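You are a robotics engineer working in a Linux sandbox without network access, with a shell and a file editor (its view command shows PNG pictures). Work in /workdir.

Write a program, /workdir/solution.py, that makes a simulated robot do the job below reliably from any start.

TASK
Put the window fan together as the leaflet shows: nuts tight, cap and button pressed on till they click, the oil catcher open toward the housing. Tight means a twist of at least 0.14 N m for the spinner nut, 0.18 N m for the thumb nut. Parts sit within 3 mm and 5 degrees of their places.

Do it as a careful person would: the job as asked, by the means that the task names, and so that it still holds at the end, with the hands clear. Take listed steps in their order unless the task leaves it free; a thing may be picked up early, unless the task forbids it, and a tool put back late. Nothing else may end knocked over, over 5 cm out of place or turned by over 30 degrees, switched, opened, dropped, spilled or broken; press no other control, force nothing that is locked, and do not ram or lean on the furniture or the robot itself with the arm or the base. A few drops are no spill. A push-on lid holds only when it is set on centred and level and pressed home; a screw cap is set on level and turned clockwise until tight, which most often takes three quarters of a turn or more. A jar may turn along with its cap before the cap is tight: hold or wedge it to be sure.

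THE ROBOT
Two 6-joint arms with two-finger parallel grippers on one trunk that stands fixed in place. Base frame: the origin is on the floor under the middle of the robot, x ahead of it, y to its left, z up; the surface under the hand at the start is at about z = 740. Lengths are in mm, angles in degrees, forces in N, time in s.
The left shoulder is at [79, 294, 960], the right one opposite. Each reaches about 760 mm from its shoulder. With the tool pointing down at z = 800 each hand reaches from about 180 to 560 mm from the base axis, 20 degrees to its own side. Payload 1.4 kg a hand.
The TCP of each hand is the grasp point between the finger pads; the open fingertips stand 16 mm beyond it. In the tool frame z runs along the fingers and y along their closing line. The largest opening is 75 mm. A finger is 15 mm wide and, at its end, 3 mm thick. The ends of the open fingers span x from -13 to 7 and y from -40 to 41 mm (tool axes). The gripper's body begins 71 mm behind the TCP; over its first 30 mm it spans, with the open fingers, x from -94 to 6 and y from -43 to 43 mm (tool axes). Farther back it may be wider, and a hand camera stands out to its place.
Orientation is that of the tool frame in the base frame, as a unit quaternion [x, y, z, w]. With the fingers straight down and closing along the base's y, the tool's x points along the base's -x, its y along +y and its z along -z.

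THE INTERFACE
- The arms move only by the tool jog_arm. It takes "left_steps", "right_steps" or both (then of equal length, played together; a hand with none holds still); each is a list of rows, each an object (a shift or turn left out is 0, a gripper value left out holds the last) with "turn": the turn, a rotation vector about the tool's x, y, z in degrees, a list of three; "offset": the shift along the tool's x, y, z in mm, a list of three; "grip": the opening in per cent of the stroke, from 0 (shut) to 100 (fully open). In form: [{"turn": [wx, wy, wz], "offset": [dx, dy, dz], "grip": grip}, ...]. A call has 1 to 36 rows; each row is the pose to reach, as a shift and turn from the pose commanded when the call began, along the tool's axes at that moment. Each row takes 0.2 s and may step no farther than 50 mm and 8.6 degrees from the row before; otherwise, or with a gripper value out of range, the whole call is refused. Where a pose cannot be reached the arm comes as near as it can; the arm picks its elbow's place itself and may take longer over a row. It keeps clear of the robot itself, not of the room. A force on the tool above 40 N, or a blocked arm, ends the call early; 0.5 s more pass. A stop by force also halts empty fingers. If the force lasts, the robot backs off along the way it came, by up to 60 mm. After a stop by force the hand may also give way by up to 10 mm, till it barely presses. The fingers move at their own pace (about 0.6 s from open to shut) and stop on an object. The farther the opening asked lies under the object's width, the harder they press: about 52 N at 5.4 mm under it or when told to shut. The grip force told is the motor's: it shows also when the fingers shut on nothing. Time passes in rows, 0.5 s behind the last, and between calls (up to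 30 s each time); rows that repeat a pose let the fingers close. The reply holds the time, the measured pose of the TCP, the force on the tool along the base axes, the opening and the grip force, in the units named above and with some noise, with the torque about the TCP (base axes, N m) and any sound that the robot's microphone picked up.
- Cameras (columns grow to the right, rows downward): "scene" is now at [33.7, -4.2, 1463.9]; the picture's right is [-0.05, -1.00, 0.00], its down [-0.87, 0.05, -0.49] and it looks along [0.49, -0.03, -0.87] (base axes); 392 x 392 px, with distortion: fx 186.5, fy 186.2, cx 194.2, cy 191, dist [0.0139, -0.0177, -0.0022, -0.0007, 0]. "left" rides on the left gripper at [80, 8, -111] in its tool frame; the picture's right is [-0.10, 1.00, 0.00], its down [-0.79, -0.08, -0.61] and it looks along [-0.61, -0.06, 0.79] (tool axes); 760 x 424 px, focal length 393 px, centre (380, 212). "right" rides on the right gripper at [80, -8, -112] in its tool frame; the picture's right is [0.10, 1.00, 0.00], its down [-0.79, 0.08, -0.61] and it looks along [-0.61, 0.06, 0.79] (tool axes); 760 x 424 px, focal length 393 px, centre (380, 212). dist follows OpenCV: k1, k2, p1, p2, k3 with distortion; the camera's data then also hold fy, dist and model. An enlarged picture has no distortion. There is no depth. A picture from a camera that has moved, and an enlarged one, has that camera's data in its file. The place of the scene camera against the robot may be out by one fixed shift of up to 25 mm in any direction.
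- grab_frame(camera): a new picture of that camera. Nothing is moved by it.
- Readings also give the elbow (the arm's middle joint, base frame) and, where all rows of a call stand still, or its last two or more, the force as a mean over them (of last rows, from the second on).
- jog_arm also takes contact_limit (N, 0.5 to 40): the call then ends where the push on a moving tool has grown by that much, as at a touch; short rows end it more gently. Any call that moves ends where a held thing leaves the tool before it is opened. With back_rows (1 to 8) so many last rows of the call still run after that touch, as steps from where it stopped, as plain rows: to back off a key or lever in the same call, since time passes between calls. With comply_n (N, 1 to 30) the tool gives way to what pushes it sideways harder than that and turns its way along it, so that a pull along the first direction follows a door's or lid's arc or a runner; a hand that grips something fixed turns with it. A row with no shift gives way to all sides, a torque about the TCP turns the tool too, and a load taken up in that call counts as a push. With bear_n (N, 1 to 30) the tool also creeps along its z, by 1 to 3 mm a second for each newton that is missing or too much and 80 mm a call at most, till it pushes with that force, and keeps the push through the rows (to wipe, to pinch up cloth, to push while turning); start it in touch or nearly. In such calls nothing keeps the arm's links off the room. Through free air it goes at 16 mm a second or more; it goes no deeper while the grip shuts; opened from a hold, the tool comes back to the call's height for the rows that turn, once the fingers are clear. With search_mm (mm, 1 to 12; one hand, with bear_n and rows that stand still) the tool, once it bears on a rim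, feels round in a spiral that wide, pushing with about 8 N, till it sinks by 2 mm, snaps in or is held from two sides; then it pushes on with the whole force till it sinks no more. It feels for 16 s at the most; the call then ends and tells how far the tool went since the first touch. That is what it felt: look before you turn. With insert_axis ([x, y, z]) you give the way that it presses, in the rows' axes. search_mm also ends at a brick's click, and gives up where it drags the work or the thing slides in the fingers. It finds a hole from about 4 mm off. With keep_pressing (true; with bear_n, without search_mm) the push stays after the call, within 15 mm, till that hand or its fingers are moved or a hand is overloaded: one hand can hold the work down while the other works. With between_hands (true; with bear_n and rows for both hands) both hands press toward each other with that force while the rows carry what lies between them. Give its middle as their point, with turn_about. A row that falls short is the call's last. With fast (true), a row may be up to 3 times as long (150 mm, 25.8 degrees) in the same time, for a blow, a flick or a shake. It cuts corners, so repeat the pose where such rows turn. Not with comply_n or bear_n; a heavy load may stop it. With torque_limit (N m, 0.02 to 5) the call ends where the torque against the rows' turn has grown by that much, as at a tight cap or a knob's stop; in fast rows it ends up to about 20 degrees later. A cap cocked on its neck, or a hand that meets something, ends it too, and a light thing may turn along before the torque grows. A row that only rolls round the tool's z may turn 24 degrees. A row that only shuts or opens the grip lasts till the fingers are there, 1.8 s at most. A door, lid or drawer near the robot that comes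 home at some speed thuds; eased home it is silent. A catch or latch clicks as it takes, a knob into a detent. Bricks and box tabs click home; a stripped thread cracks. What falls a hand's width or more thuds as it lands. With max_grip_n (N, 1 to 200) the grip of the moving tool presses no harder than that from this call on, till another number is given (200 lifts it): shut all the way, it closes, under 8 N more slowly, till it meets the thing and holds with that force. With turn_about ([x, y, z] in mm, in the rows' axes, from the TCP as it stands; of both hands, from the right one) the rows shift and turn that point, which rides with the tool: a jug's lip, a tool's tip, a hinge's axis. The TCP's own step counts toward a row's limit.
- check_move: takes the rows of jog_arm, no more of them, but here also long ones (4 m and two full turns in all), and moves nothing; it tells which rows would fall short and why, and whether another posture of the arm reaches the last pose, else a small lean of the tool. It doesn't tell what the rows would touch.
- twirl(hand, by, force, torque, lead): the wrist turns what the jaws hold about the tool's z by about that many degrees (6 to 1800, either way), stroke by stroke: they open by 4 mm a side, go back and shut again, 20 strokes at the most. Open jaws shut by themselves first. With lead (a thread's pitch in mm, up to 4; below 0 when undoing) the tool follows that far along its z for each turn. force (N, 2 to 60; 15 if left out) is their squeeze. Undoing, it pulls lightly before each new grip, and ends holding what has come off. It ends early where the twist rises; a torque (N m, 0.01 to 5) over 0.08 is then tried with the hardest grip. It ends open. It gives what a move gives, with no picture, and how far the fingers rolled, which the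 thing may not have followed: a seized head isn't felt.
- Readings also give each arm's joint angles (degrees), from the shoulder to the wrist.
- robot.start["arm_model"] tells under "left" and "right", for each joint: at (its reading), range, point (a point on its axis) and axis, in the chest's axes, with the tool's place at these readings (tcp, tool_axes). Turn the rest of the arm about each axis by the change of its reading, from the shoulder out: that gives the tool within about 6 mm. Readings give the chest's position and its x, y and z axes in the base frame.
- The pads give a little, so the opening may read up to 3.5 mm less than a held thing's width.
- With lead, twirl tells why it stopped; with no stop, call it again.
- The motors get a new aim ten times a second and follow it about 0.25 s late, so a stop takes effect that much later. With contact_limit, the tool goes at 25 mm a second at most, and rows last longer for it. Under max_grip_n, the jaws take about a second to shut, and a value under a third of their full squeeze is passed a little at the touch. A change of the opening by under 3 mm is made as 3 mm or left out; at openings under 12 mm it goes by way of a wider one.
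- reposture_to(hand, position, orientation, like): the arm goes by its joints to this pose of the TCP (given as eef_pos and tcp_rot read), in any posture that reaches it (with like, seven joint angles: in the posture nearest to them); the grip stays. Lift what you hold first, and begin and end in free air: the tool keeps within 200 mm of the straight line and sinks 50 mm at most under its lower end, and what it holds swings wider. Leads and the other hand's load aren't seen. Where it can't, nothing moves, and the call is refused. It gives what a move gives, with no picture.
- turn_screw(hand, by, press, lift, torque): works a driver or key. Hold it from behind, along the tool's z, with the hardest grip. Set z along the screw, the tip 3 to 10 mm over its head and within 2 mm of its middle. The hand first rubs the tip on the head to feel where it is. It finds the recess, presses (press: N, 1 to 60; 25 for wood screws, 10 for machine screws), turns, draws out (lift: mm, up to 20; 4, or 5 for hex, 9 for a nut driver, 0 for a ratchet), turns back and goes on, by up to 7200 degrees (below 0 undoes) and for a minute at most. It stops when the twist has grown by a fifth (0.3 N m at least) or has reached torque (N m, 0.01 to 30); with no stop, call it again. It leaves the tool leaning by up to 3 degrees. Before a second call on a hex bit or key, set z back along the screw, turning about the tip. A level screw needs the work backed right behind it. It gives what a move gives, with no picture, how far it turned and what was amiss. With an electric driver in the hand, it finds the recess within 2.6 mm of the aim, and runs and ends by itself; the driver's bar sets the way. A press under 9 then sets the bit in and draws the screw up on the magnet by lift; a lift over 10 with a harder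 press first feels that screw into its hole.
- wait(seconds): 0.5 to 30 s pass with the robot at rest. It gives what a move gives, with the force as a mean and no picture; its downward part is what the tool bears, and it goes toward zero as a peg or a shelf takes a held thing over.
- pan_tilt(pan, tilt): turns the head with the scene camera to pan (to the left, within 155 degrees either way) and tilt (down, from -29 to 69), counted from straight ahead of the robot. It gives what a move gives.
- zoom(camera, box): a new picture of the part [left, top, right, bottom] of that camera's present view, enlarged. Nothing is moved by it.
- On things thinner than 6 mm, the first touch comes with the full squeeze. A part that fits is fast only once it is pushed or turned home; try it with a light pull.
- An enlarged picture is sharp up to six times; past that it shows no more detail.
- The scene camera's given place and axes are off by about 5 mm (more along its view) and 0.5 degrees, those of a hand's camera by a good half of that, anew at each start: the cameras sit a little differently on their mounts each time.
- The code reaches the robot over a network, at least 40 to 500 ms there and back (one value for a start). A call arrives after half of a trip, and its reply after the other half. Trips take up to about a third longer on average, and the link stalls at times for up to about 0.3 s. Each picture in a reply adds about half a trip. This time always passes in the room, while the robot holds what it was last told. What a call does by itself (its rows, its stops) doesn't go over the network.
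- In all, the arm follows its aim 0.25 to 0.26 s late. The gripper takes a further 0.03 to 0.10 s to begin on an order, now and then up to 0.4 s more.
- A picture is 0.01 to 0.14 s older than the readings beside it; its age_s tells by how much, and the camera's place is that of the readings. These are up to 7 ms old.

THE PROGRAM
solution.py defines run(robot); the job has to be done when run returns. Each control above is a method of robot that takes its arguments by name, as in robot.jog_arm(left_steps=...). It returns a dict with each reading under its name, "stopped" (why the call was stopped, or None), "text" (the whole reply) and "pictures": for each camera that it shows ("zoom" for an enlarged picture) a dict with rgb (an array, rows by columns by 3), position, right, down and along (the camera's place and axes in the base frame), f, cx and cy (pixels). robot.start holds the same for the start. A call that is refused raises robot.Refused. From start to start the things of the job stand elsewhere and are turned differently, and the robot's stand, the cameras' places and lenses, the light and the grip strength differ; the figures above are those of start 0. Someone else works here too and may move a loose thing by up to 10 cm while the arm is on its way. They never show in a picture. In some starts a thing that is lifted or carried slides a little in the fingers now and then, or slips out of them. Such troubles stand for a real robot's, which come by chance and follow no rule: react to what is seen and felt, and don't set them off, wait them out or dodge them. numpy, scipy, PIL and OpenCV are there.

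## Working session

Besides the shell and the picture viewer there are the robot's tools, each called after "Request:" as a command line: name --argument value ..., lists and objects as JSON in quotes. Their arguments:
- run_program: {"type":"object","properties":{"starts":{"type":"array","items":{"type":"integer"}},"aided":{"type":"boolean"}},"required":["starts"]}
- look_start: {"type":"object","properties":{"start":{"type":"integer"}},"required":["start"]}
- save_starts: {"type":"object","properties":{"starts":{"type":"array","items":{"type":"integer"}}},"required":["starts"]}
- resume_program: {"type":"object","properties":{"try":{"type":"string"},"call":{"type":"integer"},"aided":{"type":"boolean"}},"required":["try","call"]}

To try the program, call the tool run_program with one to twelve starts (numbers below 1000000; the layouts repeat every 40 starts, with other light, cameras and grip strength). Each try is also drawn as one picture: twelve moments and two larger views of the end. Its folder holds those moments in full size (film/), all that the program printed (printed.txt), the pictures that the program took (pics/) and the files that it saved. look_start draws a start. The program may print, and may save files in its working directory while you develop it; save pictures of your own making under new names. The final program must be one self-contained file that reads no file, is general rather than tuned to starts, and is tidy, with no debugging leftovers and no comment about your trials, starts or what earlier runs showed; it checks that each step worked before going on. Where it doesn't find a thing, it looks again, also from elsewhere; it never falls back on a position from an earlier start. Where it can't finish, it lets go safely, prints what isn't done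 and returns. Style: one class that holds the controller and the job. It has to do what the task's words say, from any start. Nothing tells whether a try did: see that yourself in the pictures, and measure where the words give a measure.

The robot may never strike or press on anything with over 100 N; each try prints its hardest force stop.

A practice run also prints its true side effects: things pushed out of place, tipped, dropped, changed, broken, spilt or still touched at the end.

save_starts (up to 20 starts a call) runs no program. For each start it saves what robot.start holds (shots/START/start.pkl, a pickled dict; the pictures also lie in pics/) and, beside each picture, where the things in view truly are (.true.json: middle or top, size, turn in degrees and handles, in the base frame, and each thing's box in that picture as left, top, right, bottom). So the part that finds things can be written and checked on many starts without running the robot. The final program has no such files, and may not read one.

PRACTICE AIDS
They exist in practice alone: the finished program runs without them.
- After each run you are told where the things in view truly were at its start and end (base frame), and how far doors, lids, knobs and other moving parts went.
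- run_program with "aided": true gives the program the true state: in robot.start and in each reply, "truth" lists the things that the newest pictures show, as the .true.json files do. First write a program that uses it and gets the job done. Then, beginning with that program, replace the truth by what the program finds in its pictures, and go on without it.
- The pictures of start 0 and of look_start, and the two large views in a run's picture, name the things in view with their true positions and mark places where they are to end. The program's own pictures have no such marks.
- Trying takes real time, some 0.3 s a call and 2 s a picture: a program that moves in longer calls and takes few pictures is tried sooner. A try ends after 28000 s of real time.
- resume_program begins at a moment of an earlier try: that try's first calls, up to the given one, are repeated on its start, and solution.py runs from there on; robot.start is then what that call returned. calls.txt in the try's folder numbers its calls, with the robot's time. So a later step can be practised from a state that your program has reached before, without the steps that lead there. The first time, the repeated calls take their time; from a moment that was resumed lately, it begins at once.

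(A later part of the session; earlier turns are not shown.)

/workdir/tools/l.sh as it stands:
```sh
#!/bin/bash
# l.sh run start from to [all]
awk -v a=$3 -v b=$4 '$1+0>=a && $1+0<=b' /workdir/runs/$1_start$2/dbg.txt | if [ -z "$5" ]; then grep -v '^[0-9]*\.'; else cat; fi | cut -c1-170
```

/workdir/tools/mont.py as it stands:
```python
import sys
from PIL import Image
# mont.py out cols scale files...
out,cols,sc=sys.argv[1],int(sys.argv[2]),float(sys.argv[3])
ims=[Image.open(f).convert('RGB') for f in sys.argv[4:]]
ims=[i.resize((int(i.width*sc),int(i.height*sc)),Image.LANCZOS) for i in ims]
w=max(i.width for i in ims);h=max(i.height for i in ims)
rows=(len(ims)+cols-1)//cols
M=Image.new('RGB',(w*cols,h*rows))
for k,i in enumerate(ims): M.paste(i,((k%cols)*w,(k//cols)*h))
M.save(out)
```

View /workdir/tmp/a.png

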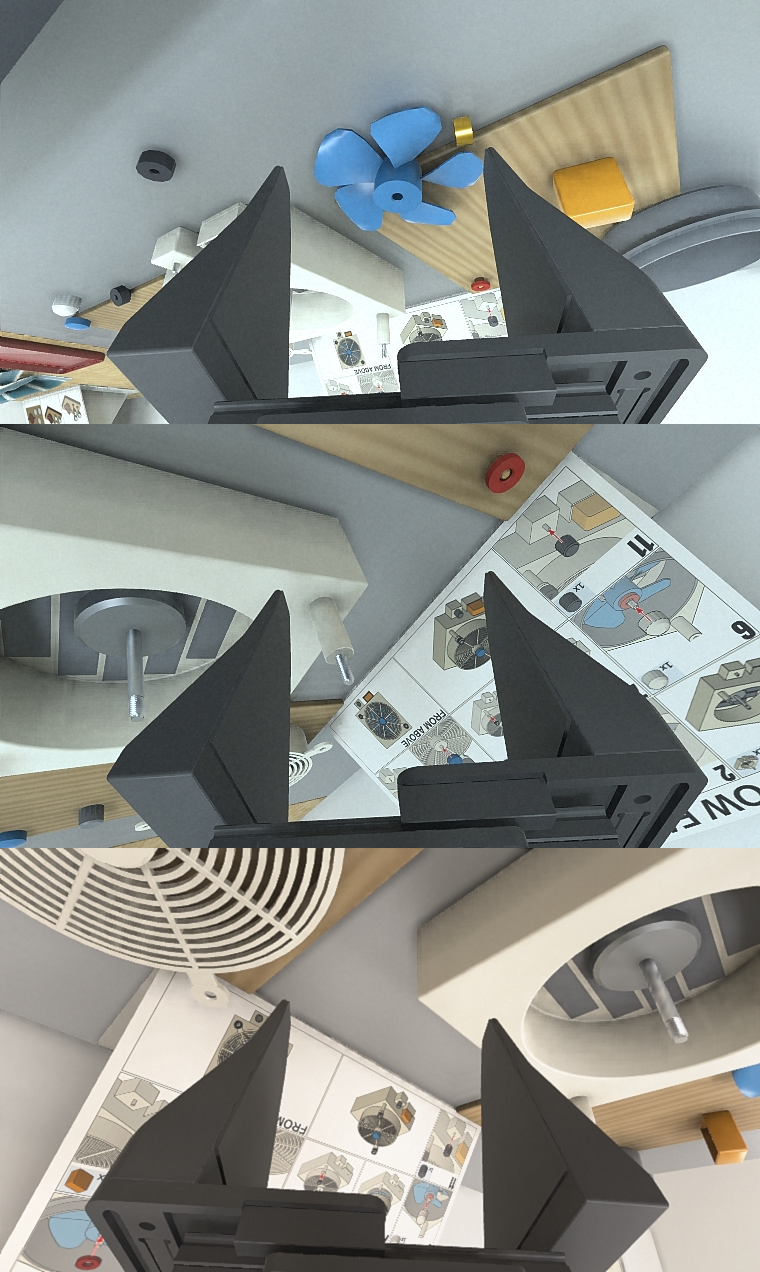

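```bash
cd /workdir; python3 - <<'E'
import cv2,numpy as np
a=cv2.imread('tmp/s175.png'); b=cv2.imread('tmp/a.png')[90:170,420:500]
cv2.imwrite('tmp/b.png',np.concatenate([cv2.resize(a,(784,784),interpolation=cv2.INTER_CUBIC),cv2.resize(b,(784,784),interpolation=cv2.INTER_CUBIC)],1))
print(b[28:52:2,43,::-1])
E
cat src/d_vision.py
```

```text
[[140 123  62]
 [145 124  52]
 [149 127  49]
 [149 128  47]
 [154 131  49]
 [170 148  50]
 [253 250 168]
 [251 255 236]
 [252 245 162]
 [176 151  53]
 [152 127  44]
 [158 134  53]]
# ---------------------------------------------------------------- pictures

OPPONENT = np.array([[0.33, 0.34, 0.33], [0.6, -0.6, 0], [0.3, 0.3, -0.6]], np.float32)


def given_pose(picture):
    u, _, v = np.linalg.svd(np.array([picture["right"], picture["down"], picture["along"]]).T)
    return pose(picture["position"], u @ v)


def new_view(picture, camera):
    """A picture, and the record that holds its camera's true pose."""
    rgb = np.asarray(picture["rgb"], np.float32)
    return Record(rgb=rgb, image=cv2.GaussianBlur(rgb, (0, 0), 0.9) @ OPPONENT.T, camera=camera, f=picture["f"],
                  centre=np.array([picture["cx"], picture["cy"]]) - 0.5, size=np.array(rgb.shape[1::-1]), fields={})


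def project(view, points):
    local = carry(inverse(view.camera.pose), points)
    return local[..., :2] / np.maximum(local[..., 2:], 1) * view.f + view.centre


def margin(view, pixels):
    return np.minimum(pixels, view.size - 1 - pixels).min(-1)


def pixels_per_mm(view, point):
    return view.f / max(carry(inverse(view.camera.pose), point)[2], 50)


def sample(image, pixels):
    return cv2.remap(image, pixels.astype(np.float32), None, cv2.INTER_LINEAR, borderMode=cv2.BORDER_REPLICATE)


def guess(shape, T, spread, frame=None):
    """A pose to be fitted: it may shift and turn by about `spread` along and about the axes of `frame`."""
    return Record(shape=shape, pose=T, spread=np.array(spread, float), frame=pose(T[:3, 3]) if frame is None else frame,
                  first=T, step=np.zeros(6), match=0.0, support=0.0, seen=0.0)


def traced(view, thing, screens=()):
    """The outline of a thing in a view, as far as the screens leave it free: points, pixels, directions, weights."""
    eye = view.camera.pose[:3, 3]
    points, tangent, weight = outline(thing.shape, carry(inverse(thing.pose), eye))
    points, tangent = carry(thing.pose, points), tangent @ thing.pose[:3, :3].T
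    pixels = project(view, points)
    keep = margin(view, pixels) > 3
    for screen in screens:
        local = inverse(screen.pose)
        keep[keep] = ~hidden(screen.shape, carry(local, eye), carry(local, points[keep]))
    return points[keep], pixels[keep], unit(project(view, points + 0.1 * tangent) - pixels)[keep], weight[keep]


def edge_field(image, blur):
    """The strength and doubled direction of the edges at each pixel, spread by `blur`."""
    gx, gy = (cv2.Sobel(image, cv2.CV_32F, *order, scale=1 / 8) for order in ((1, 0), (0, 1)))
    xx, yy, xy = (gx * gx).sum(2), (gy * gy).sum(2), (gx * gy).sum(2)
    strength = np.sqrt(xx + yy) + 1e-6
    return cv2.GaussianBlur(np.dstack([xx - yy, 2 * xy]) / (strength * (strength + 5))[..., None], (0, 0), blur)


def stripiness(view, shape, poses):
    """How clearly the bars of a grille stand out from its gaps, for some poses of it: from about 0 to 1."""
    if shape.bars is None:
        return np.zeros(len(poses))
    bars, gaps = np.split(project(view, shape.bars @ poses[:, :3, :3].transpose(0, 2, 1) + poses[:, None, :3, 3]), 2, 1)
    contrast, inside = (sample(view.image, bars) - sample(view.image, gaps))[..., 0], margin(view, bars) > 0
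    return (np.tanh(contrast / 15) * inside).sum(1) / (inside.sum(1) + 20)


def best_move(view, thing, moves, slack, screens=()):
    """Which of some small moves lays a thing's outline best on the edges, give or take `slack` mm; and how well."""
    points, _, along, weight = (column[::1 + len(column) // 250] for column in traced(view, thing, screens))
    if len(points) < 10:
        return np.eye(4), 0.0
    blur = max(1, round(slack * pixels_per_mm(view, points.mean(0))))
    if blur not in view.fields:
        view.fields[blur] = edge_field(view.image, blur)
    pixels = project(view, points @ moves[:, :3, :3].transpose(0, 2, 1) + moves[:, None, :3, 3])
    wanted = np.c_[along[:, 1] ** 2 - along[:, 0] ** 2, -2 * along[:, 0] * along[:, 1]] * weight[:, None]
    score = ((sample(view.fields[blur], pixels) * wanted).sum(2) * (margin(view, pixels) > 0)).sum(1) / weight.sum()
    return moves[score.argmax()], score.max()


def flat_moves(reach, step):
    steps = np.arange(-reach, reach + 1e-6, step)
    return shifts(grid(steps, steps, (0,)))


def edges_near(view, thing, screens, reach):
    """Across each sample of a thing's outline, the strongest edges within `reach` mm."""
    points, pixels, along, weight = traced(view, thing, screens)
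    if len(points) < 8:
        return None
    across = np.c_[-along[:, 1], along[:, 0]]
    local = carry(inverse(view.camera.pose), points)
    slope = np.c_[across, -(across * local[:, :2]).sum(1) / local[:, 2]] * (view.f / local[:, 2:])
    slope = slope @ view.camera.pose[:3, :3].T
    reach = int(np.clip(reach * pixels_per_mm(view, points.mean(0)), 3, 60))
    steps = np.arange(-reach - 2, reach + 3)
    line = pixels[:, None] + steps[:, None] * across[:, None]
    profile = sum(sample(view.image, line + side * along[:, None]) for side in (-1.5, 0, 1.5)) / 3
    change = np.linalg.norm(profile[:, 2:] - profile[:, :-2], axis=2) / 2
    a, b, c = change[:, :-2], change[:, 1:-1], change[:, 2:]
    peaks = np.where((b >= a) & (b > c) & (b > 1.0), b, 0)
    offsets = steps[2:-2] + 0.5 * (a - c) / np.minimum(a - 2 * b + c, -1e-6)
    best = np.argsort(-peaks, 1)[:, :4]
    peaks = np.take_along_axis(peaks, best, 1)
    return Record(view=view, thing=thing, points=points, slope=slope, weight=weight, reach=reach,
                  offsets=np.where(peaks > 0, np.take_along_axis(offsets, best, 1), 0), strengths=peaks / (peaks + 4))


def fit(views, things, reaches, screens=(), cameras=()):
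    """Moves the guesses of things and cameras till the outlines lie on the edges, seeking them ever nearer.

    Each thing is left with `match` (the share of its outline on an edge), `support` (a score to compare guesses by)
    and `seen` (how much of it shows); each guess with `information`, the inverse of its covariance.
    """
    unknowns = [*things, *cameras]
    columns = {id(u): slice(6 * k, 6 * k + 6) for k, u in enumerate(unknowns)}
    prior = np.diag(np.concatenate([u.spread for u in unknowns]) ** -2)
    x = np.concatenate([u.step for u in unknowns])
    for reach in reaches:
        terms = [edges_near(view, thing, [*screens, *(t for t in things if t is not thing)], reach)
                 for view in views for thing in things]
        terms, start = [term for term in terms if term], x
        for term in terms:
            term.J = np.zeros((len(term.points), len(x)))
            for u, sign in ((term.thing, 1), (term.view.camera, -1)):
                if id(u) in columns:
                    lever = np.radians(np.cross(term.points - carry(u.frame, u.step[:3]), term.slope))
                    term.J[:, columns[id(u)]] = sign * np.c_[term.slope @ u.frame[:3, :3], lever @ u.frame[:3, :3]]
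        for narrowing in (2.0, 2.6, 3.3, 4.0):
            H, pull = prior.copy(), -prior @ start
            for term in terms:
                sigma = max(term.reach / narrowing, 0.9)
                misses = term.offsets - (term.J @ (x - start))[:, None]
                scores = term.strengths * np.exp(-0.5 * (misses / sigma) ** 2)
                term.scores = scores.max(1)
                weight = term.scores * term.weight * min(1.0, 80 / term.weight.sum()) / sigma ** 2
                H += term.J.T * weight @ term.J
                pull += term.J.T @ (weight * term.offsets[np.arange(len(weight)), scores.argmax(1)])
            x = start + np.linalg.solve(H, pull)
        for u in unknowns:
            u.step, u.information = x[columns[id(u)]], H[columns[id(u)], columns[id(u)]]
            u.pose = u.frame @ from_six(u.step) @ inverse(u.frame) @ u.first
    for thing in things:
        own = [term for term in terms if term.thing is thing]
        thing.seen = sum(term.weight.sum() for term in own)
        thing.match = sum(term.weight @ (term.scores > 0.2) for term in own) / max(thing.seen, 10)
        thing.support = sum(term.weight @ (term.scores - 0.2) for term in own)
        thing.support += 200 * stripiness(views[0], thing.shape, thing.pose[None])[0]


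def lock_on_bars(view, thing, screens):
    """Edges alone don't tell one ring of a grille from the next: gives the nearby guess in which its bars show."""
    if thing.shape.bars is None or stripiness(view, thing.shape, thing.pose[None]) > 0.55:
        return thing
    frame = pose(carry(thing.pose, thing.shape.bars.mean(0)), view.camera.pose[:3, :3])
    tilts = np.array([turn(x=tilt) for tilt in range(-16, 17)])
    moves = shifts(grid((0,), range(-4, 5), range(-10, 11)))[:, None] @ tilts
    poses = frame @ moves @ inverse(frame) @ thing.pose
    scores = np.array([stripiness(view, thing.shape, row) for row in poses])
    other = guess(thing.shape, poses[np.unravel_index(scores.argmax(), scores.shape)], (2, 2, 2, 2, 2, 2), thing.frame)
    fit([view], [other], (1.5, 1, 0.7), screens)
    return other if stripiness(view, thing.shape, other.pose[None]) > 0.5 else thing


def back_to_front(view, T):
    """Whether a pose of the catcher has it the wrong way round: its back is smooth, its open side shows edges."""
    facing, steps = unit(carry(inverse(T), view.camera.pose[:3, 3]) - 13 * UP)[2], np.arange(-21, 21, 0.5)
    pixels = project(view, carry(T, grid(steps, steps, (26 * (facing > 0),))))
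    face = np.log(5 + sample(view.rgb, pixels.reshape(len(steps), -1, 2)).mean(2))
    roughness = np.percentile(np.abs(cv2.GaussianBlur(face, (0, 0), 2) - cv2.GaussianBlur(face, (0, 0), 4)), 70)
    D("  rough", facing, 1000 * roughness, level=2)  #D
    return facing > 0.45 and roughness < 0.008 or facing < -0.45 and roughness > 0.013


def likeliest(view, options, reaches, screens):
    """Fits some guesses of a thing one by one; gives the first, unless another is clearly better."""
    merits = []
    for option in options:
        fit([view], [option], reaches, screens)
        merits.append(max(option.support, 1) * option.match / (12 + ((option.step / option.spread) ** 2).sum()))
    merits[0] *= 1.15
    return lock_on_bars(view, options[np.argmax(merits)], screens)


def hues(view, pixels):
    """Brightness, redness and yellowness at some pixels, against the table's. What is overexposed counts as white."""
    rgb = sample(view.rgb, pixels)
    ratios = (rgb + 4) / (view.table + 4)
    ratios += ((rgb - 225) / 25).clip(0, 1) * (ratios.max(-1, keepdims=True) - ratios)
    r, g, b = np.moveaxis(np.log(ratios), -1, 0)
    return np.stack([np.log(ratios.mean(-1)), r - g, (r + g) / 2 - b], -1)


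def likeness(seen, colour):
    return np.exp(-0.5 * (((seen - colour[0]) / colour[1]) ** 2).sum(-1)).astype(np.float32)


def at_height(eye, points, z):
    return eye + (points - eye) * (z - eye[2]) / (points[..., 2:] - eye[2])


# ---------------------------------------------------------------- the table seen from above

CHART_STEP, CHART_CORNER, CHART_SIZE = 1.5, np.array([155.0, -740.0, 755.0]), (520, 960)
TILES = ((330, -440), (330, -150), (330, 150), (330, 440), (660, -420), (660, 0), (660, 420))
TABLE_COLOUR = np.array([(0, 0, 0), (0.2, 0.05, 0.05)])
BOARD_COLOUR = np.array([(-0.05, 0.2, 0.45), (0.25, 0.08, 0.15)])


def table_chart(tiles):
    """Joins views of the scene camera to a map of hues and edges."""
    points = CHART_CORNER + CHART_STEP * np.dstack([*np.indices(CHART_SIZE), np.zeros(CHART_SIZE)])
    chart = Record(points=points, hues=np.full(points.shape, 9.0), edges=np.zeros(CHART_SIZE + (2,), np.float32),
                   eye=tiles[0].camera.pose[:3, 3])
    best = np.full(CHART_SIZE, 2.0)
    for tile in tiles:
        pixels = project(tile, points)
        own = margin(tile, pixels) > best
        best[own] = margin(tile, pixels[own])
        chart.hues[own] = hues(tile, pixels)[own]
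        chart.edges[own] = edge_field(sample(tile.image, pixels), 0.5)[own]
    return chart


def chart_cells(chart, points):
    offsets = at_height(chart.eye, points, CHART_CORNER[2]) - CHART_CORNER
    return np.rint(offsets[..., :2] / CHART_STEP).astype(np.int32)


def covered(chart, things):
    mask = np.zeros(CHART_SIZE, np.uint8)
    for thing in things:
        for solid in thing.shape.solids:
            cells = chart_cells(chart, carry(thing.pose, solid.points))
            cv2.fillConvexPoly(mask, cv2.convexHull(cells[:, ::-1].copy()), 1)
    return cv2.dilate(mask, np.ones((3, 3))) > 0


def likely_spots(chart, part, taken, count):
    """Where the chart shows something round of a part's colour and size, the likeliest first."""
    size = int(1.5 * part.radius / CHART_STEP)
    rows, columns = np.mgrid[-size:size + 1, -size:size + 1] * CHART_STEP
    radius, bearing = np.hypot(rows, columns), 2 * np.arctan2(rows, columns)
    face, rim = (np.float32((radius >= low) & (radius <= high)) for low, high in (
        part.band or (0, part.radius), part.band or (0.7 * part.radius, 1.4 * part.radius)))
    colour = cv2.filter2D(likeness(chart.hues, part.colour) * np.float32(1 - 0.8 * taken), -1, face / face.sum())
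    roundness = sum(cv2.filter2D(chart.edges[..., k], -1, rim * wave(bearing) / rim.sum())
                    for k, wave in enumerate((np.cos, np.sin)))
    score = colour * (1.0 if part.name == "fan wheel" else roundness.clip(0))
    top = score.max()
    for _ in range(count):
        spot = chart.points[np.unravel_index(score.argmax(), CHART_SIZE)]
        if score.max() > 0.15 * top:
            yield spot
        score[np.linalg.norm(chart.points - spot, axis=2) < 1.6 * part.radius] = 0


def rest_turns(part):
    """The ways in which a part may lie, each with the degrees by which it may lean off that."""
    about_axis = range(0, 360 // part.turns, {LOPSIDED: 6, EARED: 4}.get(part.turns, 15))
    ways = [(turn(z=a), 0.01 if part.turns == LOPSIDED else 4.0 if part.band else 0.7) for a in about_axis]
    if part.band:
        return ways + [(turn(*tilt), 3.0) for tilt in circle(7, 0, 6) if part.turns == ROUND]
    ways += [(turn(z=a) @ turn(y=180), 0.7) for a in about_axis if not part.reversible]
    if part.turns == SQUARE:
        return ways + [(turn(z=a) @ turn(y=90), 5.0) for a in range(0, 360, 15)]
    leans = (25, 45, 90) if part.middle[2] > part.radius / 4 else (25, 45)
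    return ways + [(turn(z=a) @ turn(y=lean), 10.0) for a in range(0, 360, 30) for lean in leans]
```

View /workdir/tmp/b.png

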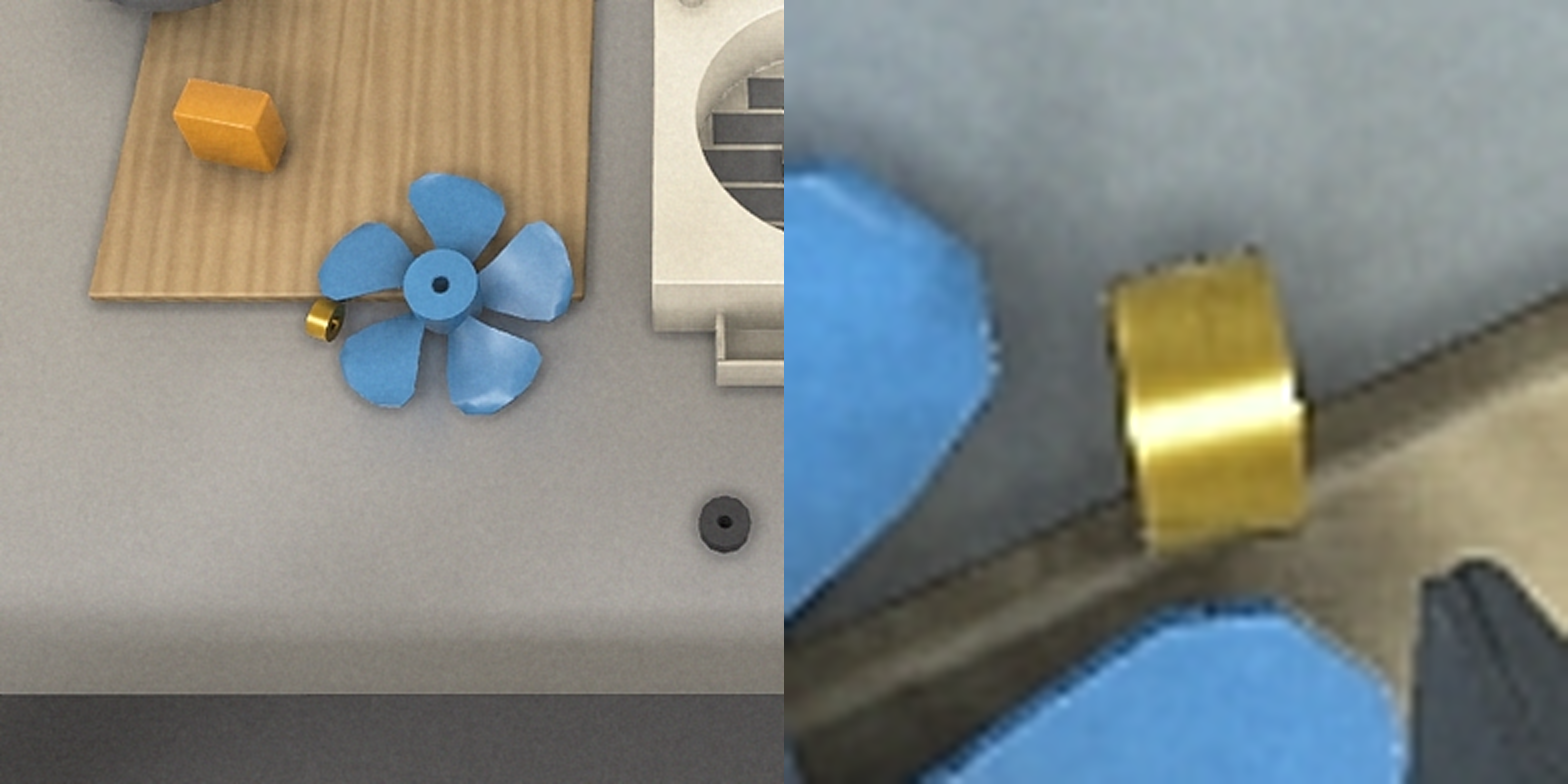

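```bash
cd /workdir && cat src/c_things.py
```

```text
# ---------------------------------------------------------------- the gripper and the fan

TABLE, BOARD_TOP = 740.0, 750.0
BOARD_HALF, BOARD_GYRATION = np.array([165.0, 140.0]), 130.0
WASHER_REST = np.array([110.0, -105.0, 18.0])  # the top of a boss on a board
STUDS = ((-82.8, 82.8), (82.8, -82.8))
BUTTON_PIN = (35.0, -129.0)
BORE, HOUSING_TOP, FEET = 80.8, 60.0, 5.0
BLUE = (-0.17, -0.48, -0.53, 0.35, 0.15, 0.15)
LOPSIDED, EARED, SQUARE, ROUND = 1, 2, 4, 36  # the symmetry of the housing, the guard, the oil catcher and the rest
STROKE, SHUT = 75.0, 3.0
PAD_POINT = np.array([0.5, 0.0, 10.0])
# A finger's edge as its camera sees it; y counts from the face of the pad.
FINGER_EDGE = np.array([(7, 21, -45), (7, 7.2, -12.1), (6.3, 2.8, 15.7), (6.3, 0, 15.7), (-4.1, 0, 15.7),
                        (-9.8, -0.4, 8), (-21.3, 0.2, -3), (-33, 0.9, -17), (-45, 1.6, -31)])
FINGER_ROOT = np.array([(7, 0, -63), (7, 27, -63), (-75, 0, -63)])
FINGER_BACK = np.array([(-4.1, 2.8, 15.7), (7, 0, -12.1), (-33, 7.2, -17)])


@functools.cache
def gripper_shape(opening, solid=True):
    shape, seen_from = new_shape(2.0), unit((0.6, 0, -0.8))
    for side in (1, -1):
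        edge, root, back = ((p + (0, opening / 2, 0)) * (1, side, 1) for p in (FINGER_EDGE, FINGER_ROOT, FINGER_BACK))
        for a, b in zip(edge, edge[1:]):
            add_line(shape, a, b, seen_from, seen_from, weight=3.0 if a[2] == b[2] else 1.0)
        add_solid(shape, np.r_[edge[1:8], back], shrink=-0.8)
        add_solid(shape, np.r_[edge[[0, 1, 7, 8]], back[1:], root], shrink=-0.8)
    add_solid(shape, corners((-94, -62, -240), (8, 62, -60)), shrink=-1.0)
    shape.solids = shape.solids if solid else []
    return shape


def gripper_balls(opening):
    """Balls that fill the fingers, the gripper's body, its camera and the wrist."""
    tip, heel = (5.2, 1.4, 14.5, 1.4), (-3.5, 1.4, 14.5, 1.4)
    front, rear = (3.6, 3.6, -12, 3.6), (-26, 3.6, -13, 3.6)
    rods = [(tip, tip), (heel, heel), (tip, heel), (tip, front), (front, (-4, 13, -56, 12)),
            (heel, rear), (rear, (-66, 10, -62, 10)), ((0, 1.6, 12, 1.6), (-35, 11, -58, 11))]
    finger = np.concatenate([samples(a, b, 0.8 * (a[3] + b[3])) for a, b in rods]) + (0, opening / 2, 0, 0)
    camera = carry(shift(80, 0, -112) @ turn(y=-37.7), grid((-11, 11), (-21, -7, 7, 21), (-12, 12)))
    return np.r_[finger, finger * (1, -1, 1, 1), grid((-80, -55, -30, -5), (-33, -11, 11, 33), (-72,), (14,)),
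                 grid((-91,), range(-40, 41, 10), (-58,), (5,)), grid((-44,), (0,), (-115, -160, -200, -240), (45,)),
                 grid((20, 45), (0,), (-108,), (15,)), grid((80,), (-8, 8), (-112,), (14,)),
                 np.c_[camera, np.full(len(camera), 3)]]


def free_run(tool, way, thing):
    """How far the shut fingers go along a way till they meet a thing."""
    return np.argmax(clearance(shifts(np.outer(range(60), way)) @ tool, gripper_balls(SHUT), [thing]) < 0)


def housing_shape():
    shape = add_box(new_shape(4.0), (-105, -105, 0), (105, 105, HOUSING_TOP), 1.0, foot=0.3)
    shape.solids[0].hollow = hull(np.r_[circle(BORE + 0.5, 6.3, 48), circle(BORE + 0.5, 200, 48)], 0.5)
    add_lathe(shape, [(100, HOUSING_TOP), (BORE, HOUSING_TOP, 1.0), (BORE, 6.3, 0, 0.2), (0, 6.3)], solid=False)
    add_lathe(shape, [(29.7, 5), (29.7, 19, 2.0), (0, 19)])
    add_box(shape, (13, -146.7, 0), (56.8, -100, 30), 2.0, foot=0.3)
    add_box(shape, (-70.2, -137.1, 0), (-9.7, -100, 26.8), 0.5, ((-66.9, -133.8, 3), (-13, -90, 60)), foot=0.3)
    for side in (-1, 1):
        for y, half in ((26.1, 70.4), (52.2, 48.3)):
            for end in (-half, half):
                add_line(shape, (end, side * y - 9, 6), (end, side * y + 9, 6), weight=0.3)
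    add_solid(shape, corners((-90, -90, -FEET), (90, 90, 0)))
    shape.spacing = 1.5
    add_lathe(shape, [(3.9, 19), (3.9, 81.3, 1.0), (0, 81.3)])
    add_lathe(shape, [(3, 30), (3, 40.6, 0.7), (0, 40.6)], BUTTON_PIN)
    for at in STUDS:
        add_lathe(shape, [(8, HOUSING_TOP), (8, 98, 0.5), (0, 98)], at)
        add_lathe(shape, [(2.8, 98), (2.8, 114.4, 0.7), (0, 114.4)], at)
    return shape


def guard_shape():
    shape = add_lathe(new_shape(4.0), [(0, 0), (96.2, 0, 0, 0.5), (96.2, 40), (92.2, 40), (92.2, 37)])
    for a, side in itertools.product(range(0, 360, 45), (-2, 2)):
        add_line(shape, *carry(turn(z=a), [(30, side, 40), (88, side, 40)]), weight=0.3)
    shape.bars = np.concatenate([carry(turn(z=7.5), circle(r - gap, 39.9))
                                 for gap in (0, 3.5) for r in np.linspace(25.9, 88.6, 10)])
    shape.spacing = 1.2
    add_lathe(shape, [(20, 40), (20, 52, 0.5), (0, 52)])
    add_lathe(shape, [(3.9, 52), (3.9, 60, 0.7), (0, 60)])
    for at in STUDS:
        add_lathe(shape, [(0, 36), (12, 36), (12, 40), (4.3, 40), (4.3, 36)], at, bore=4.3)
        out = unit(np.r_[at, 0])
        for side in (np.cross(UP, out), np.cross(out, UP)):
            for z, face in ((36, -UP), (40, UP)):
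                add_line(shape, 97 * out + 7.6 * side + z * UP, 107 * out + 7.6 * side + z * UP, face, side)
        add_solid(shape, carry(turn(z=heading(out)), corners((95, -7.6, 36), (110, 7.6, 40))))
    return shape


def round_shape(spacing, *profiles, bore=None):
    shape = new_shape(spacing)
    for profile in profiles:
        add_lathe(shape, profile, bore=bore)
    return shape


def bush(radius, height):
    return [(4.5, 2), (4.5, 1, 0, 0.3), (5.5, 0), (radius, 0), (radius, height), (5.5, height, 0, 0.5),
            (4.5, height - 1, 0, 0.5), (4.5, 2)]


def wheel_shape():
    shape = round_shape(1.5, bush(19.95, 30), bore=5.5)
    return add_solid(shape, np.r_[circle(70, 2), circle(70, 17)], np.r_[circle(20, -9), circle(20, 40)])


def kind(name, shape, colour, seat, width, grips, turns=ROUND, fastening=None, engage=0.0, band=None, weight=0.1):
    """A part of the fan.

    colour: brightness and two hues against the table's, then their spreads. seat: its pose on the housing.
    width, grips: what the fingers close on, and where. turns: in how many ways it looks the same about its axis.
    engage: how far over its seat it first meets the housing. band: of a large part, the radii by which it is known.
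    fastening: the twist (N m) that makes a nut tight, or "click". weight: in N.
    """
    body = np.concatenate([solid.points for solid in shape.solids])
    radius = np.hypot(*shape.solids[0 if turns == EARED else -1].points[:, :2].T).max()
    rings = np.linspace(*band, 4) * 0.95 if band else np.linspace(0.4, 0.7, 4) * radius
    return Record(name=name, shape=shape, colour=np.reshape(colour, (2, 3)), seat=seat, width=width,
                  grips=np.array(grips, float), turns=turns, fastening=fastening, engage=engage, band=band,
                  weight=weight, body=body, middle=UP * body[:, 2].max() / 2, radius=radius,
                  face=np.concatenate([circle(r, 0) for r in rings]), reversible=name in ("brass spacer", "red washer"),
                  pose=None, sure=False, last=None, doubts=[], placed=False, done=False)


def on_axis(*heights):
    return grid((0,), (0,), heights)


def fan_housing():
    housing = kind("housing", housing_shape(), (0.38, 0.02, 0.07, 0.1, 0.05, 0.05), np.eye(4), 0, (), turns=LOPSIDED,
                   band=(83, 110))
    housing.radius = 105.0
    return housing


def fan_parts():
    """The parts in the leaflet's order."""
    ring = round_shape(3.0, [(76.4, 30), (76.4, 0), (78, 0), (80, 36)],
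                       [(79.8, 40), (79.8, 52), (76.4, 52), (76.4, 40)],
                       [(80, 36), (89, 36), (89, 38), (80, 41)], bore=76.4)
    spinner = round_shape(1.2, [(4, 5), (4, 0), (15.85, 0), (15.85, 16.2),
                                (11.3, 22.2, 0, 0.3), (0.5, 26, 0, 0), (0, 26)])
    thumb_nut = round_shape(1.0, [(3.2, 2), (3.6, 0), (8, 0), (8, 4)],
                            [(8, 4), (13.1, 4), (13.1, 16), (4.2, 16, 0, 0.5), (3.2, 15), (3.2, 5)], bore=4.2)
    cap = round_shape(1.2, [(3.5, 5), (3.5, 0), (16.72, 0), (16.72, 10.7, 0.5), (8, 12.6, 0, 0), (0, 13)])
    button = round_shape(1.0, [(3.5, 5), (3.5, 0), (12.2, 0), (12.2, 12, 0, 0.5), (12.2, 17.9), (10.06, 20), (0, 20)])
    catcher = add_box(new_shape(2.0), (-25, -25, 0), (25, 25, 26), 2.8, ((-22, -22, 3), (22, 22, 40)))
    return [
        kind("brass spacer", round_shape(1.0, bush(11, 12), bore=5.5), (-0.35, 0.24, 1.0, 0.3, 0.08, 0.22),
             seat=shift(z=20.5), width=22, grips=on_axis(8, 10, 12), engage=61, weight=0.35),
        kind("grease ring", ring, (-0.35, -0.01, -0.02, 0.17, 0.05, 0.05), band=(78, 94),
             seat=shift(z=25), width=3.5, grips=grid((0,), (-78.1, 78.1), (48, 51)), engage=35, weight=0.9),
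        kind("fan wheel", wheel_shape(), BLUE, band=(8, 68),
             seat=shift(z=32.5), width=40, grips=on_axis(24, 27), engage=49, weight=0.6),
        kind("red washer", round_shape(1.0, bush(13, 5), bore=5.5), (-0.42, 0.86, 0.6, 0.3, 0.2, 0.2),
             seat=shift(z=62.5), width=26, grips=on_axis(6, 8), engage=19),
        kind("spinner nut", spinner, (0.38, 0, -0.01, 0.14, 0.07, 0.08),
             seat=shift(z=67.5), width=31, grips=on_axis(9, 11, 13), engage=14, fastening=0.14),
        kind("fan guard", guard_shape(), (0.27, 0.01, 0.06, 0.16, 0.06, 0.07), band=(25, 95), turns=EARED,
             seat=shift(z=62), width=40, grips=on_axis(48, 50), engage=16, weight=1.2),
        *(kind("thumb nut", thumb_nut, (-0.95, 0, -0.03, 0.3, 0.08, 0.1),
               seat=shift(*at, 102), width=26, grips=on_axis(9, 11, 13), engage=12, fastening=0.18) for at in STUDS),
        kind("guard cap", cap, BLUE,
             seat=shift(z=115), width=34, grips=on_axis(8, 10), engage=7, fastening="click"),
        kind("oil catcher", catcher, (-0.15, 0.3, 1.0, 0.4, 0.11, 0.25), turns=SQUARE,
             seat=shift(-40, -132.4, 30) @ turn(x=-90), width=50, grips=grid((-11, 0, 11), (0,), (13,)), engage=24),
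        kind("speed button", button, (-0.3, -0.02, -0.04, 0.18, 0.04, 0.05),
             seat=shift(*BUTTON_PIN, 31), width=24.5, grips=on_axis(9, 11, 13), engage=11, fastening="click"),
    ]


def board_pushes():
    """Pushes on a board's edge under which a finger doesn't slide: point, way, length and the board's move."""
    for out, along, slant in itertools.product(circle(1, 0, 4), np.linspace(-0.85, 0.85, 7), range(-45, 46, 15)):
        point, way = np.r_[BOARD_HALF, 0] * (out + along * np.cross(UP, out)), carry(turn(z=slant), -out)
        lever = np.cross(UP, point) / BOARD_GYRATION
        force = np.linalg.solve(np.eye(3) + np.outer(lever, lever), way)
        for length in range(20, 81, 15) if angle(force, -out) < 28 else ():
            yield point, way, length, pose(length * force) @ turn(z=np.degrees(length * lever @ force / BOARD_GYRATION))


def like(part, T, model):
    """Of the poses in which a part looks as in T, the one that is turned most like `model`."""
    T = T @ about(part.middle, turn(y=180 * (part.reversible and T[:3, 2] @ model[:3, 2] < 0)))
    x, y = (T[:3, :3].T @ model[:3, :2]).T
    twist = heading(x + 2 * np.cross(y, UP))
    return T @ turn(z=twist if part.turns == ROUND else twist - wrap(twist, 360 / part.turns))


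def grasps_of(part):
    """Tool poses in a part's frame, by grip point, tilt, turn under which the part sits the same, and other turn."""
    yaws = np.array([turn(z=a) for a in range(0, 360, 10)])
    yaws = yaws[None, ::9] if part.turns == SQUARE else yaws.reshape(part.turns, -1, 4, 4)
    tilts = np.array([tool_down(0, tilt) @ pose(-PAD_POINT) for tilt in range(-180, 180, 5)])
    return yaws @ (shifts(part.grips)[:, None] @ tilts)[:, :, None, None]


def way_off(tools):
    """The upward direction in which open fingers leave what lies between them."""
    closing = tools[..., :3, 1]
    return unit(UP - closing * closing[..., 2:])
```

```bash
cd /workdir; tools/l.sh 033 79 463 560 | cut -c1-190; cat src/g_plan.py
```

```text
463  seat using 1.00 100 [0.2 -0.1 -0.3 -0. ] part 0.93 [-0.4 -0.2 0.8 0.1 0.4 0. ]
463  gap [-0.2 0.1 0.5] 0.45 
463 DONE spinner nut  t 855.00
463 plan fan guard 5.97 direct 5.97 pick 3.53 place 1.75 True
463   way right [0. 0. 50.] 25 [-5. 67. 42. 47. -2. -6.] [29. 39. 80. 40. 10. 24.]
467 inspect fan guard 0.87 [ 621.9 -361.5 779.7] tilt 0 dir 123 yaw 91.2
477  gripped 39.00 [1.3 -0.2 2.2 -0.1 -0. 0. ]
478 TEXT ['stopped in row 8 (right hand): the held thing left the tool; the commanded pose is now the measured one']
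480 TROUBLE the arm was stopped on its way
494 watch 0.91 [457.8 -94. 804.5] tilt 0 dir 172 yaw -88.2
494 plan fan guard 6.19 direct 6.19 pick 3.63 place 1.75 True
494   way right [0. 0. 50.] 25 [-3. 66. 43. 49. 11. 23.] [30. 44. 70. 54. 20. 55.]
498 inspect fan guard 0.87 [ 615.1 -362.9 779.7] tilt 1 dir 101 yaw 91.0
502  gripped 38.80 [0.7 0.8 1.8 -0.1 -0.1 0.1]
504 held fan guard 0.80 [0.47 0.19 -0.29 -0.09 -0.01 -0.05] 38.80
505 watch 0.93 [457.8 -94. 804.5] tilt 0 dir 172 yaw -88.1
506 TEXT ['stopped in row 22 (right hand): the held thing left the tool; the commanded pose is now the measured one']
508 TROUBLE the arm was stopped on its way
522 watch 0.79 [457.6 -94. 804.5] tilt 0 dir 171 yaw -88.2
522 found fan guard 0.15 [531.6 -95.9 770.4] tilt 1 dir -60 yaw 169.6
522 look left 10.78 [-38. 40. 64. 55. 1. 0.]
525 MISS fan guard 0.73
526 MISS fan guard 0.78
526 TROUBLE it isn't where it was
537 watch 0.79 [457.6 -94. 804.5] tilt 0 dir 173 yaw -88.2
537 found fan guard 0.07 [531.6 -96. 770.4] tilt 1 dir -59 yaw 169.5
537 look right 10.82 [13. 30. 80. 57. -13. -40.]
540 MISS fan guard 0.38
541 MISS fan guard 0.51
541 TROUBLE it isn't where it was
552 watch 0.79 [457.6 -94. 804.5] tilt 0 dir 175 yaw -88.2
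552 found fan guard 0.00 NONE
552 look right 10.28 [23. 28. 86. 47. -1. -1.]
555 found fan guard 0.04 [890.2 118.2 769.4] tilt 3 dir 50 yaw 142.3
555 TROUBLE no hand's camera gets a view of it
555 TROUBLE no hand's camera gets a view of it
558 END           
    # ------------------------------------------------------------ choosing grasps

    def awkwardness(self, arm, tools, opening, things, rise):
        """A cost for each tool pose, reached from `rise` above: it grows with lean, near joint limits and things."""
        shape, tools = tools.shape[:-2], tools.reshape(-1, 4, 4)
        cost = np.full(len(tools), np.inf)
        keep = np.flatnonzero((tools[:, 2, 2] < -0.45) & (np.abs(tools[:, 2, 1]) < 0.55))
        low = tools[keep]
        high = shifts(rise * way_off(low)) @ low
        joints, spare = self.reach(arm, low)
        spare, across = np.minimum(spare, self.reach(arm, high)[1]), (-SIDE[arm.hand] * joints[:, 0] - 45).clip(0)
        keep, low, high, spare, across = (a[spare > 6] for a in (keep, low, high, spare, across))
        gap = clearance(low, gripper_balls(opening), things, 5.0)
        keep, low, high, spare, across, gap = (a[gap > 0.8] for a in (keep, low, high, spare, across, gap))
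        gap = np.minimum(gap, clearance(high, gripper_balls(opening), self.fixtures, 5.0)).clip(0.01)
        lean = np.degrees(np.arccos(-low[:, 2, 2].clip(-1, 1)))
        cost[keep] = (lean / 30) ** 2 + lean / 60 + 8 * np.abs(low[:, 2, 1]) + 12 / spare + 3 / gap + across / 20
        return (cost + self.wariness(arm, tools)).reshape(shape)

    @staticmethod
    def wariness(arm, tools):
        """A cost for tool poses like those in which the present step has met with trouble."""
        return sum(1.5 * np.exp(-(((tools - mishap) / (0.5, 0.5, 0.5, 80)) ** 2).sum((1, 2))) for mishap in arm.mishaps)

    def hidden_share(self, arm, part, tools):
        """How much of a lying part other things hide from a hand's camera, for some tool poses."""
        eyes = (tools @ true_mount(arm.hand, arm.errors))[:, :3, 3]
        frames = [(thing.shape, inverse(thing.pose)) for thing in self.obstacles(part, *self.boards, *self.fixtures)]
        return np.mean([np.any([hidden(shape, carry(T, point), carry(T, eyes)) for shape, T in frames], 0)
                        for point in carry(part.pose, part.middle) + circle(part.radius, 0, 6)], 0)

    def station(self, part, T, seated=False):
        """For a pose of a part: what each way of holding it costs there, by arm, and the tool pose that does so."""
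        tools, things = T @ grasps_of(part), [*self.obstacles(part), Record(shape=part.shape, pose=T)]
        opening, rise = (part.width + 8, part.engage + 22) if seated else (part.width + 12, HOVER)
        # A loose part may fall the last bit onto its seat, and beside a thin one the fingers may brush the ground.
        slack = shift(z=5 if seated and not part.fastening else 1.5 * (part.middle[2] < 3))
        cost = np.array([self.awkwardness(arm, slack @ tools, opening, things, rise) for arm in self.arms])
        cost += 0.12 * (part.grips[:, 2] - part.grips[:, 2].min())[:, None, None, None]
        if T is part.pose and not part.band:
            for arm, costs in zip(self.arms, cost):
                possible = np.isfinite(costs)
                costs[possible] += 8 * self.hidden_share(arm, part, shift(z=HOVER) @ tools[possible])
        if seated and isinstance(part.fastening, float):
            cost = np.mean([np.roll(cost, k, 3) for k in range(7)], 0)
        best = cost.argmin(3)[:, :, :, None]
        return Record(cost=np.take_along_axis(cost, best, 3) * (2 if seated and part.fastening else 1), seated=seated,
                      tools=np.take_along_axis(tools[None], best[..., None, None], 3))

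    def free_spots(self, part):
        """Where a part may be put down: one place near it and one that both arms reach."""
        spots, size = [], np.linalg.norm(part.body[:, :2], axis=1).max()
        bare = np.maximum(likeness(self.chart.hues, TABLE_COLOUR), likeness(self.chart.hues, BOARD_COLOUR))
        bare = cv2.blur(bare, (41, 41))
        points = grid(range(230, 520, 30), range(-480, 481, 30), (BOARD_TOP + 6,))
        rim = np.r_[circle(size, 0), circle(size / 2, 0, 12), circle(0, 0, 1)]
        raised = [Record(shape=t.shape, pose=shift(z=100) @ t.pose) for t in self.obstacles(part, *self.boards)]
        room = clearance(shifts(points + 100 * UP), np.c_[rim, np.zeros(len(rim))], raised, 70)
        for point, free in zip(points[room > 20], room[room > 20]):
            inside = max((BOARD_HALF - np.abs(carry(inverse(board.pose), point)[:2])).min() for board in self.boards)
            if inside > 45 or inside < -part.radius - 25 and bare[tuple(chart_cells(self.chart, point))] > 0.3:
                spots.append((np.r_[point[:2], BOARD_TOP if inside > 0 else TABLE], 70 - min(free, 1.5 * abs(inside))))

        def stretch(spot):
            return [max(0, abs(np.linalg.norm((spot - arm_base(hand))[:2]) - 330) - 50) for hand in SIDE]

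        for trouble in (lambda spot: min(stretch(spot)) + 0.2 * np.linalg.norm(spot - part.pose[:3, 3]),
                        lambda spot: max(stretch(spot))):
            if spots:
                yield min(spots, key=lambda s: trouble(s[0]) + 2 * s[1])[0]

    def plan(self, part):
        """The next carry of a part: to its seat or, to take it anew, to a free spot. Gives arm, grasp and end pose."""
        start, goal = self.station(part, part.pose), self.station(part, self.housing.pose @ part.seat, True)
        due = part is next(other for other in self.parts if not other.done)
        best, stations = ((start.cost + goal.cost).min() if due else np.inf, goal), []
        yaws = np.array([turn(z=a) for a in range(0, 360, 45)])
        flat, on_side = yaws[:{EARED: 4, SQUARE: 8}.get(part.turns, 1)], [] if part.band else yaws @ turn(x=-90)
        same_side_up = flat @ turn(x=180 * (part.pose[2, 2] < 0))
        first, second = (on_side, same_side_up) if part.turns == SQUARE else (flat, on_side)
        for lyings, good in ((first, 11), (second, 40)):
            if best[0] < good:
                break
            for spot, lying in itertools.product(self.free_spots(part), lyings):
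                middle = spot - UP * carry(lying, part.body - part.middle)[:, 2].min()
                stations.append(self.station(part, pose(middle) @ lying @ pose(-part.middle)))
            drops = [self.leaning(station) for station in stations] if not part.band else stations
            rest = np.array([(station.cost + goal.cost).min() for station in stations])
            rest = [min(own, *((station.cost + drop.cost).min() + other for drop, other in zip(drops, rest)))
                    for station, own in zip(stations, rest)]
            best = min([best, *(((start.cost + drop.cost).min() + own, drop) for drop, own in zip(drops, rest))],
                       key=lambda b: b[0])
        D("plan", part.name, best[0], "direct", (start.cost + goal.cost).min(), "pick", start.cost.min(), "place", goal.cost.min(), best[1].seated)  #D
        if not np.isfinite(best[0]):
            self.forget(part, doubt=True)
            raise RuntimeError("no hand can take it as it lies")
        way = np.unravel_index((start.cost + best[1].cost).argmin(), start.cost.shape)
        D("  way", self.arms[way[0]].hand, part.grips[way[1]], way[2] * 5 - 180, self.reach(self.arms[way[0]], start.tools[way])[0].round(), self.reach(self.arms[way[0]], best[1].tools[way])[0].round())  #D
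        return Record(arm=self.arms[way[0]], grasp=inverse(part.pose) @ start.tools[way], end=best[1].tools[way],
                      seated=best[1].seated)

    @staticmethod
    def leaning(station):
        """The same station for a small part that may be let go leaning a little, and settles by itself."""
        costs = np.array([np.roll(station.cost, k, 2) + abs(k) for k in range(-2, 3)])
        tools, best = np.array([np.roll(station.tools, k, 2) for k in range(-2, 3)]), costs.argmin(0)[None]
        return Record(cost=costs.min(0), tools=np.take_along_axis(tools, best[..., None, None], 0)[0], seated=False)

    def stroke_for(self, part):
        """The arm and the tool poses, 10 degrees apart, for a long clockwise stroke round a nut that is nearly home."""
        tools, best = (self.housing.pose @ part.seat @ grasps_of(part))[-1, 36:46, ::-1, 0], (-np.inf, None, None)
        for arm in self.arms:
            costs = self.awkwardness(arm, tools, part.width + 9, self.obstacles(part), 25)
            for ring, cost in zip(tools.reshape(-1, 36, 4, 4), costs.reshape(-1, 36)):
                for first, count in itertools.product(np.flatnonzero(np.isfinite(cost)), range(5, 23)):
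                    run = np.arange(first, first + count) % 36
                    merit = -40 / count - cost[run].max()
                    if merit > best[0]:
                        best = merit, arm, ring[run]
        require(best[1], "no hand can turn it")
        return best[1:]
```

```bash
cd /workdir && ls runs/033_start79/*.jpg | tail -24 | tr '\n' ' '
```

```text
runs/033_start79/o0330_flat.jpg runs/033_start79/o0335_seat0.jpg runs/033_start79/o0335_seat1.jpg runs/033_start79/o0338_seat0.jpg runs/033_start79/o0338_seat1.jpg runs/033_start79/o0349_seat0.jpg runs/033_start79/o0349_seat1.jpg runs/033_start79/o0352_seat0.jpg runs/033_start79/o0352_seat1.jpg runs/033_start79/o0463_seat0.jpg runs/033_start79/o0463_seat1.jpg runs/033_start79/o0467_inspect.jpg runs/033_start79/o0494_flat.jpg runs/033_start79/o0498_inspect.jpg runs/033_start79/o0504_held.jpg runs/033_start79/o0505_flat.jpg runs/033_start79/o0522_flat.jpg runs/033_start79/o0525_inspect.jpg runs/033_start79/o0526_inspect.jpg runs/033_start79/o0537_flat.jpg runs/033_start79/o0540_inspect.jpg runs/033_start79/o0541_inspect.jpg runs/033_start79/o0552_flat.jpg runs/033_start79/o0558_end.jpg 
```

```bash
cd /workdir; d=runs/033_start79; python3 tools/mont.py tmp/m.jpg 2 0.9 $d/o0522_flat.jpg $d/o0525_inspect.jpg $d/o0526_inspect.jpg $d/o0540_inspect.jpg; tools/l.sh 033 79 506 526 all | grep -i -E 'guard|options|free'
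```

```text
522.   spot fan guard [566.23 -109.86] match 0.82 colour 0.19
522.   spot fan guard [557. -99.5] match 0.90 colour 0.18
522.   spot fan guard [419. 589.] match 0.15 colour 0.89
522 found fan guard 0.15 [531.6 -95.9 770.4] tilt 1 dir -60 yaw 169.6
522.   spot guard cap [210.36 -325.45] match 0.96 colour 0.84
522. found guard cap 1.16 [ 212.4 -329.3 746.6] tilt 0 dir 100 yaw -0.0
525.   options 2/-8:32,0.70 1/-94:29,0.69 0/-136:29,0.65
525.   free 31.65 39.27 [-0.1 -0.1 0.2 -0. 0.3 0.8]
525 MISS fan guard 0.73
526.   options 0/91:43,0.78 1/-8:40,0.81 0/43:38,0.78
526.   free 43.29 43.70 [0.1 -0.1 -0.2 -0.1 -0. 0. ]
526 MISS fan guard 0.78
```

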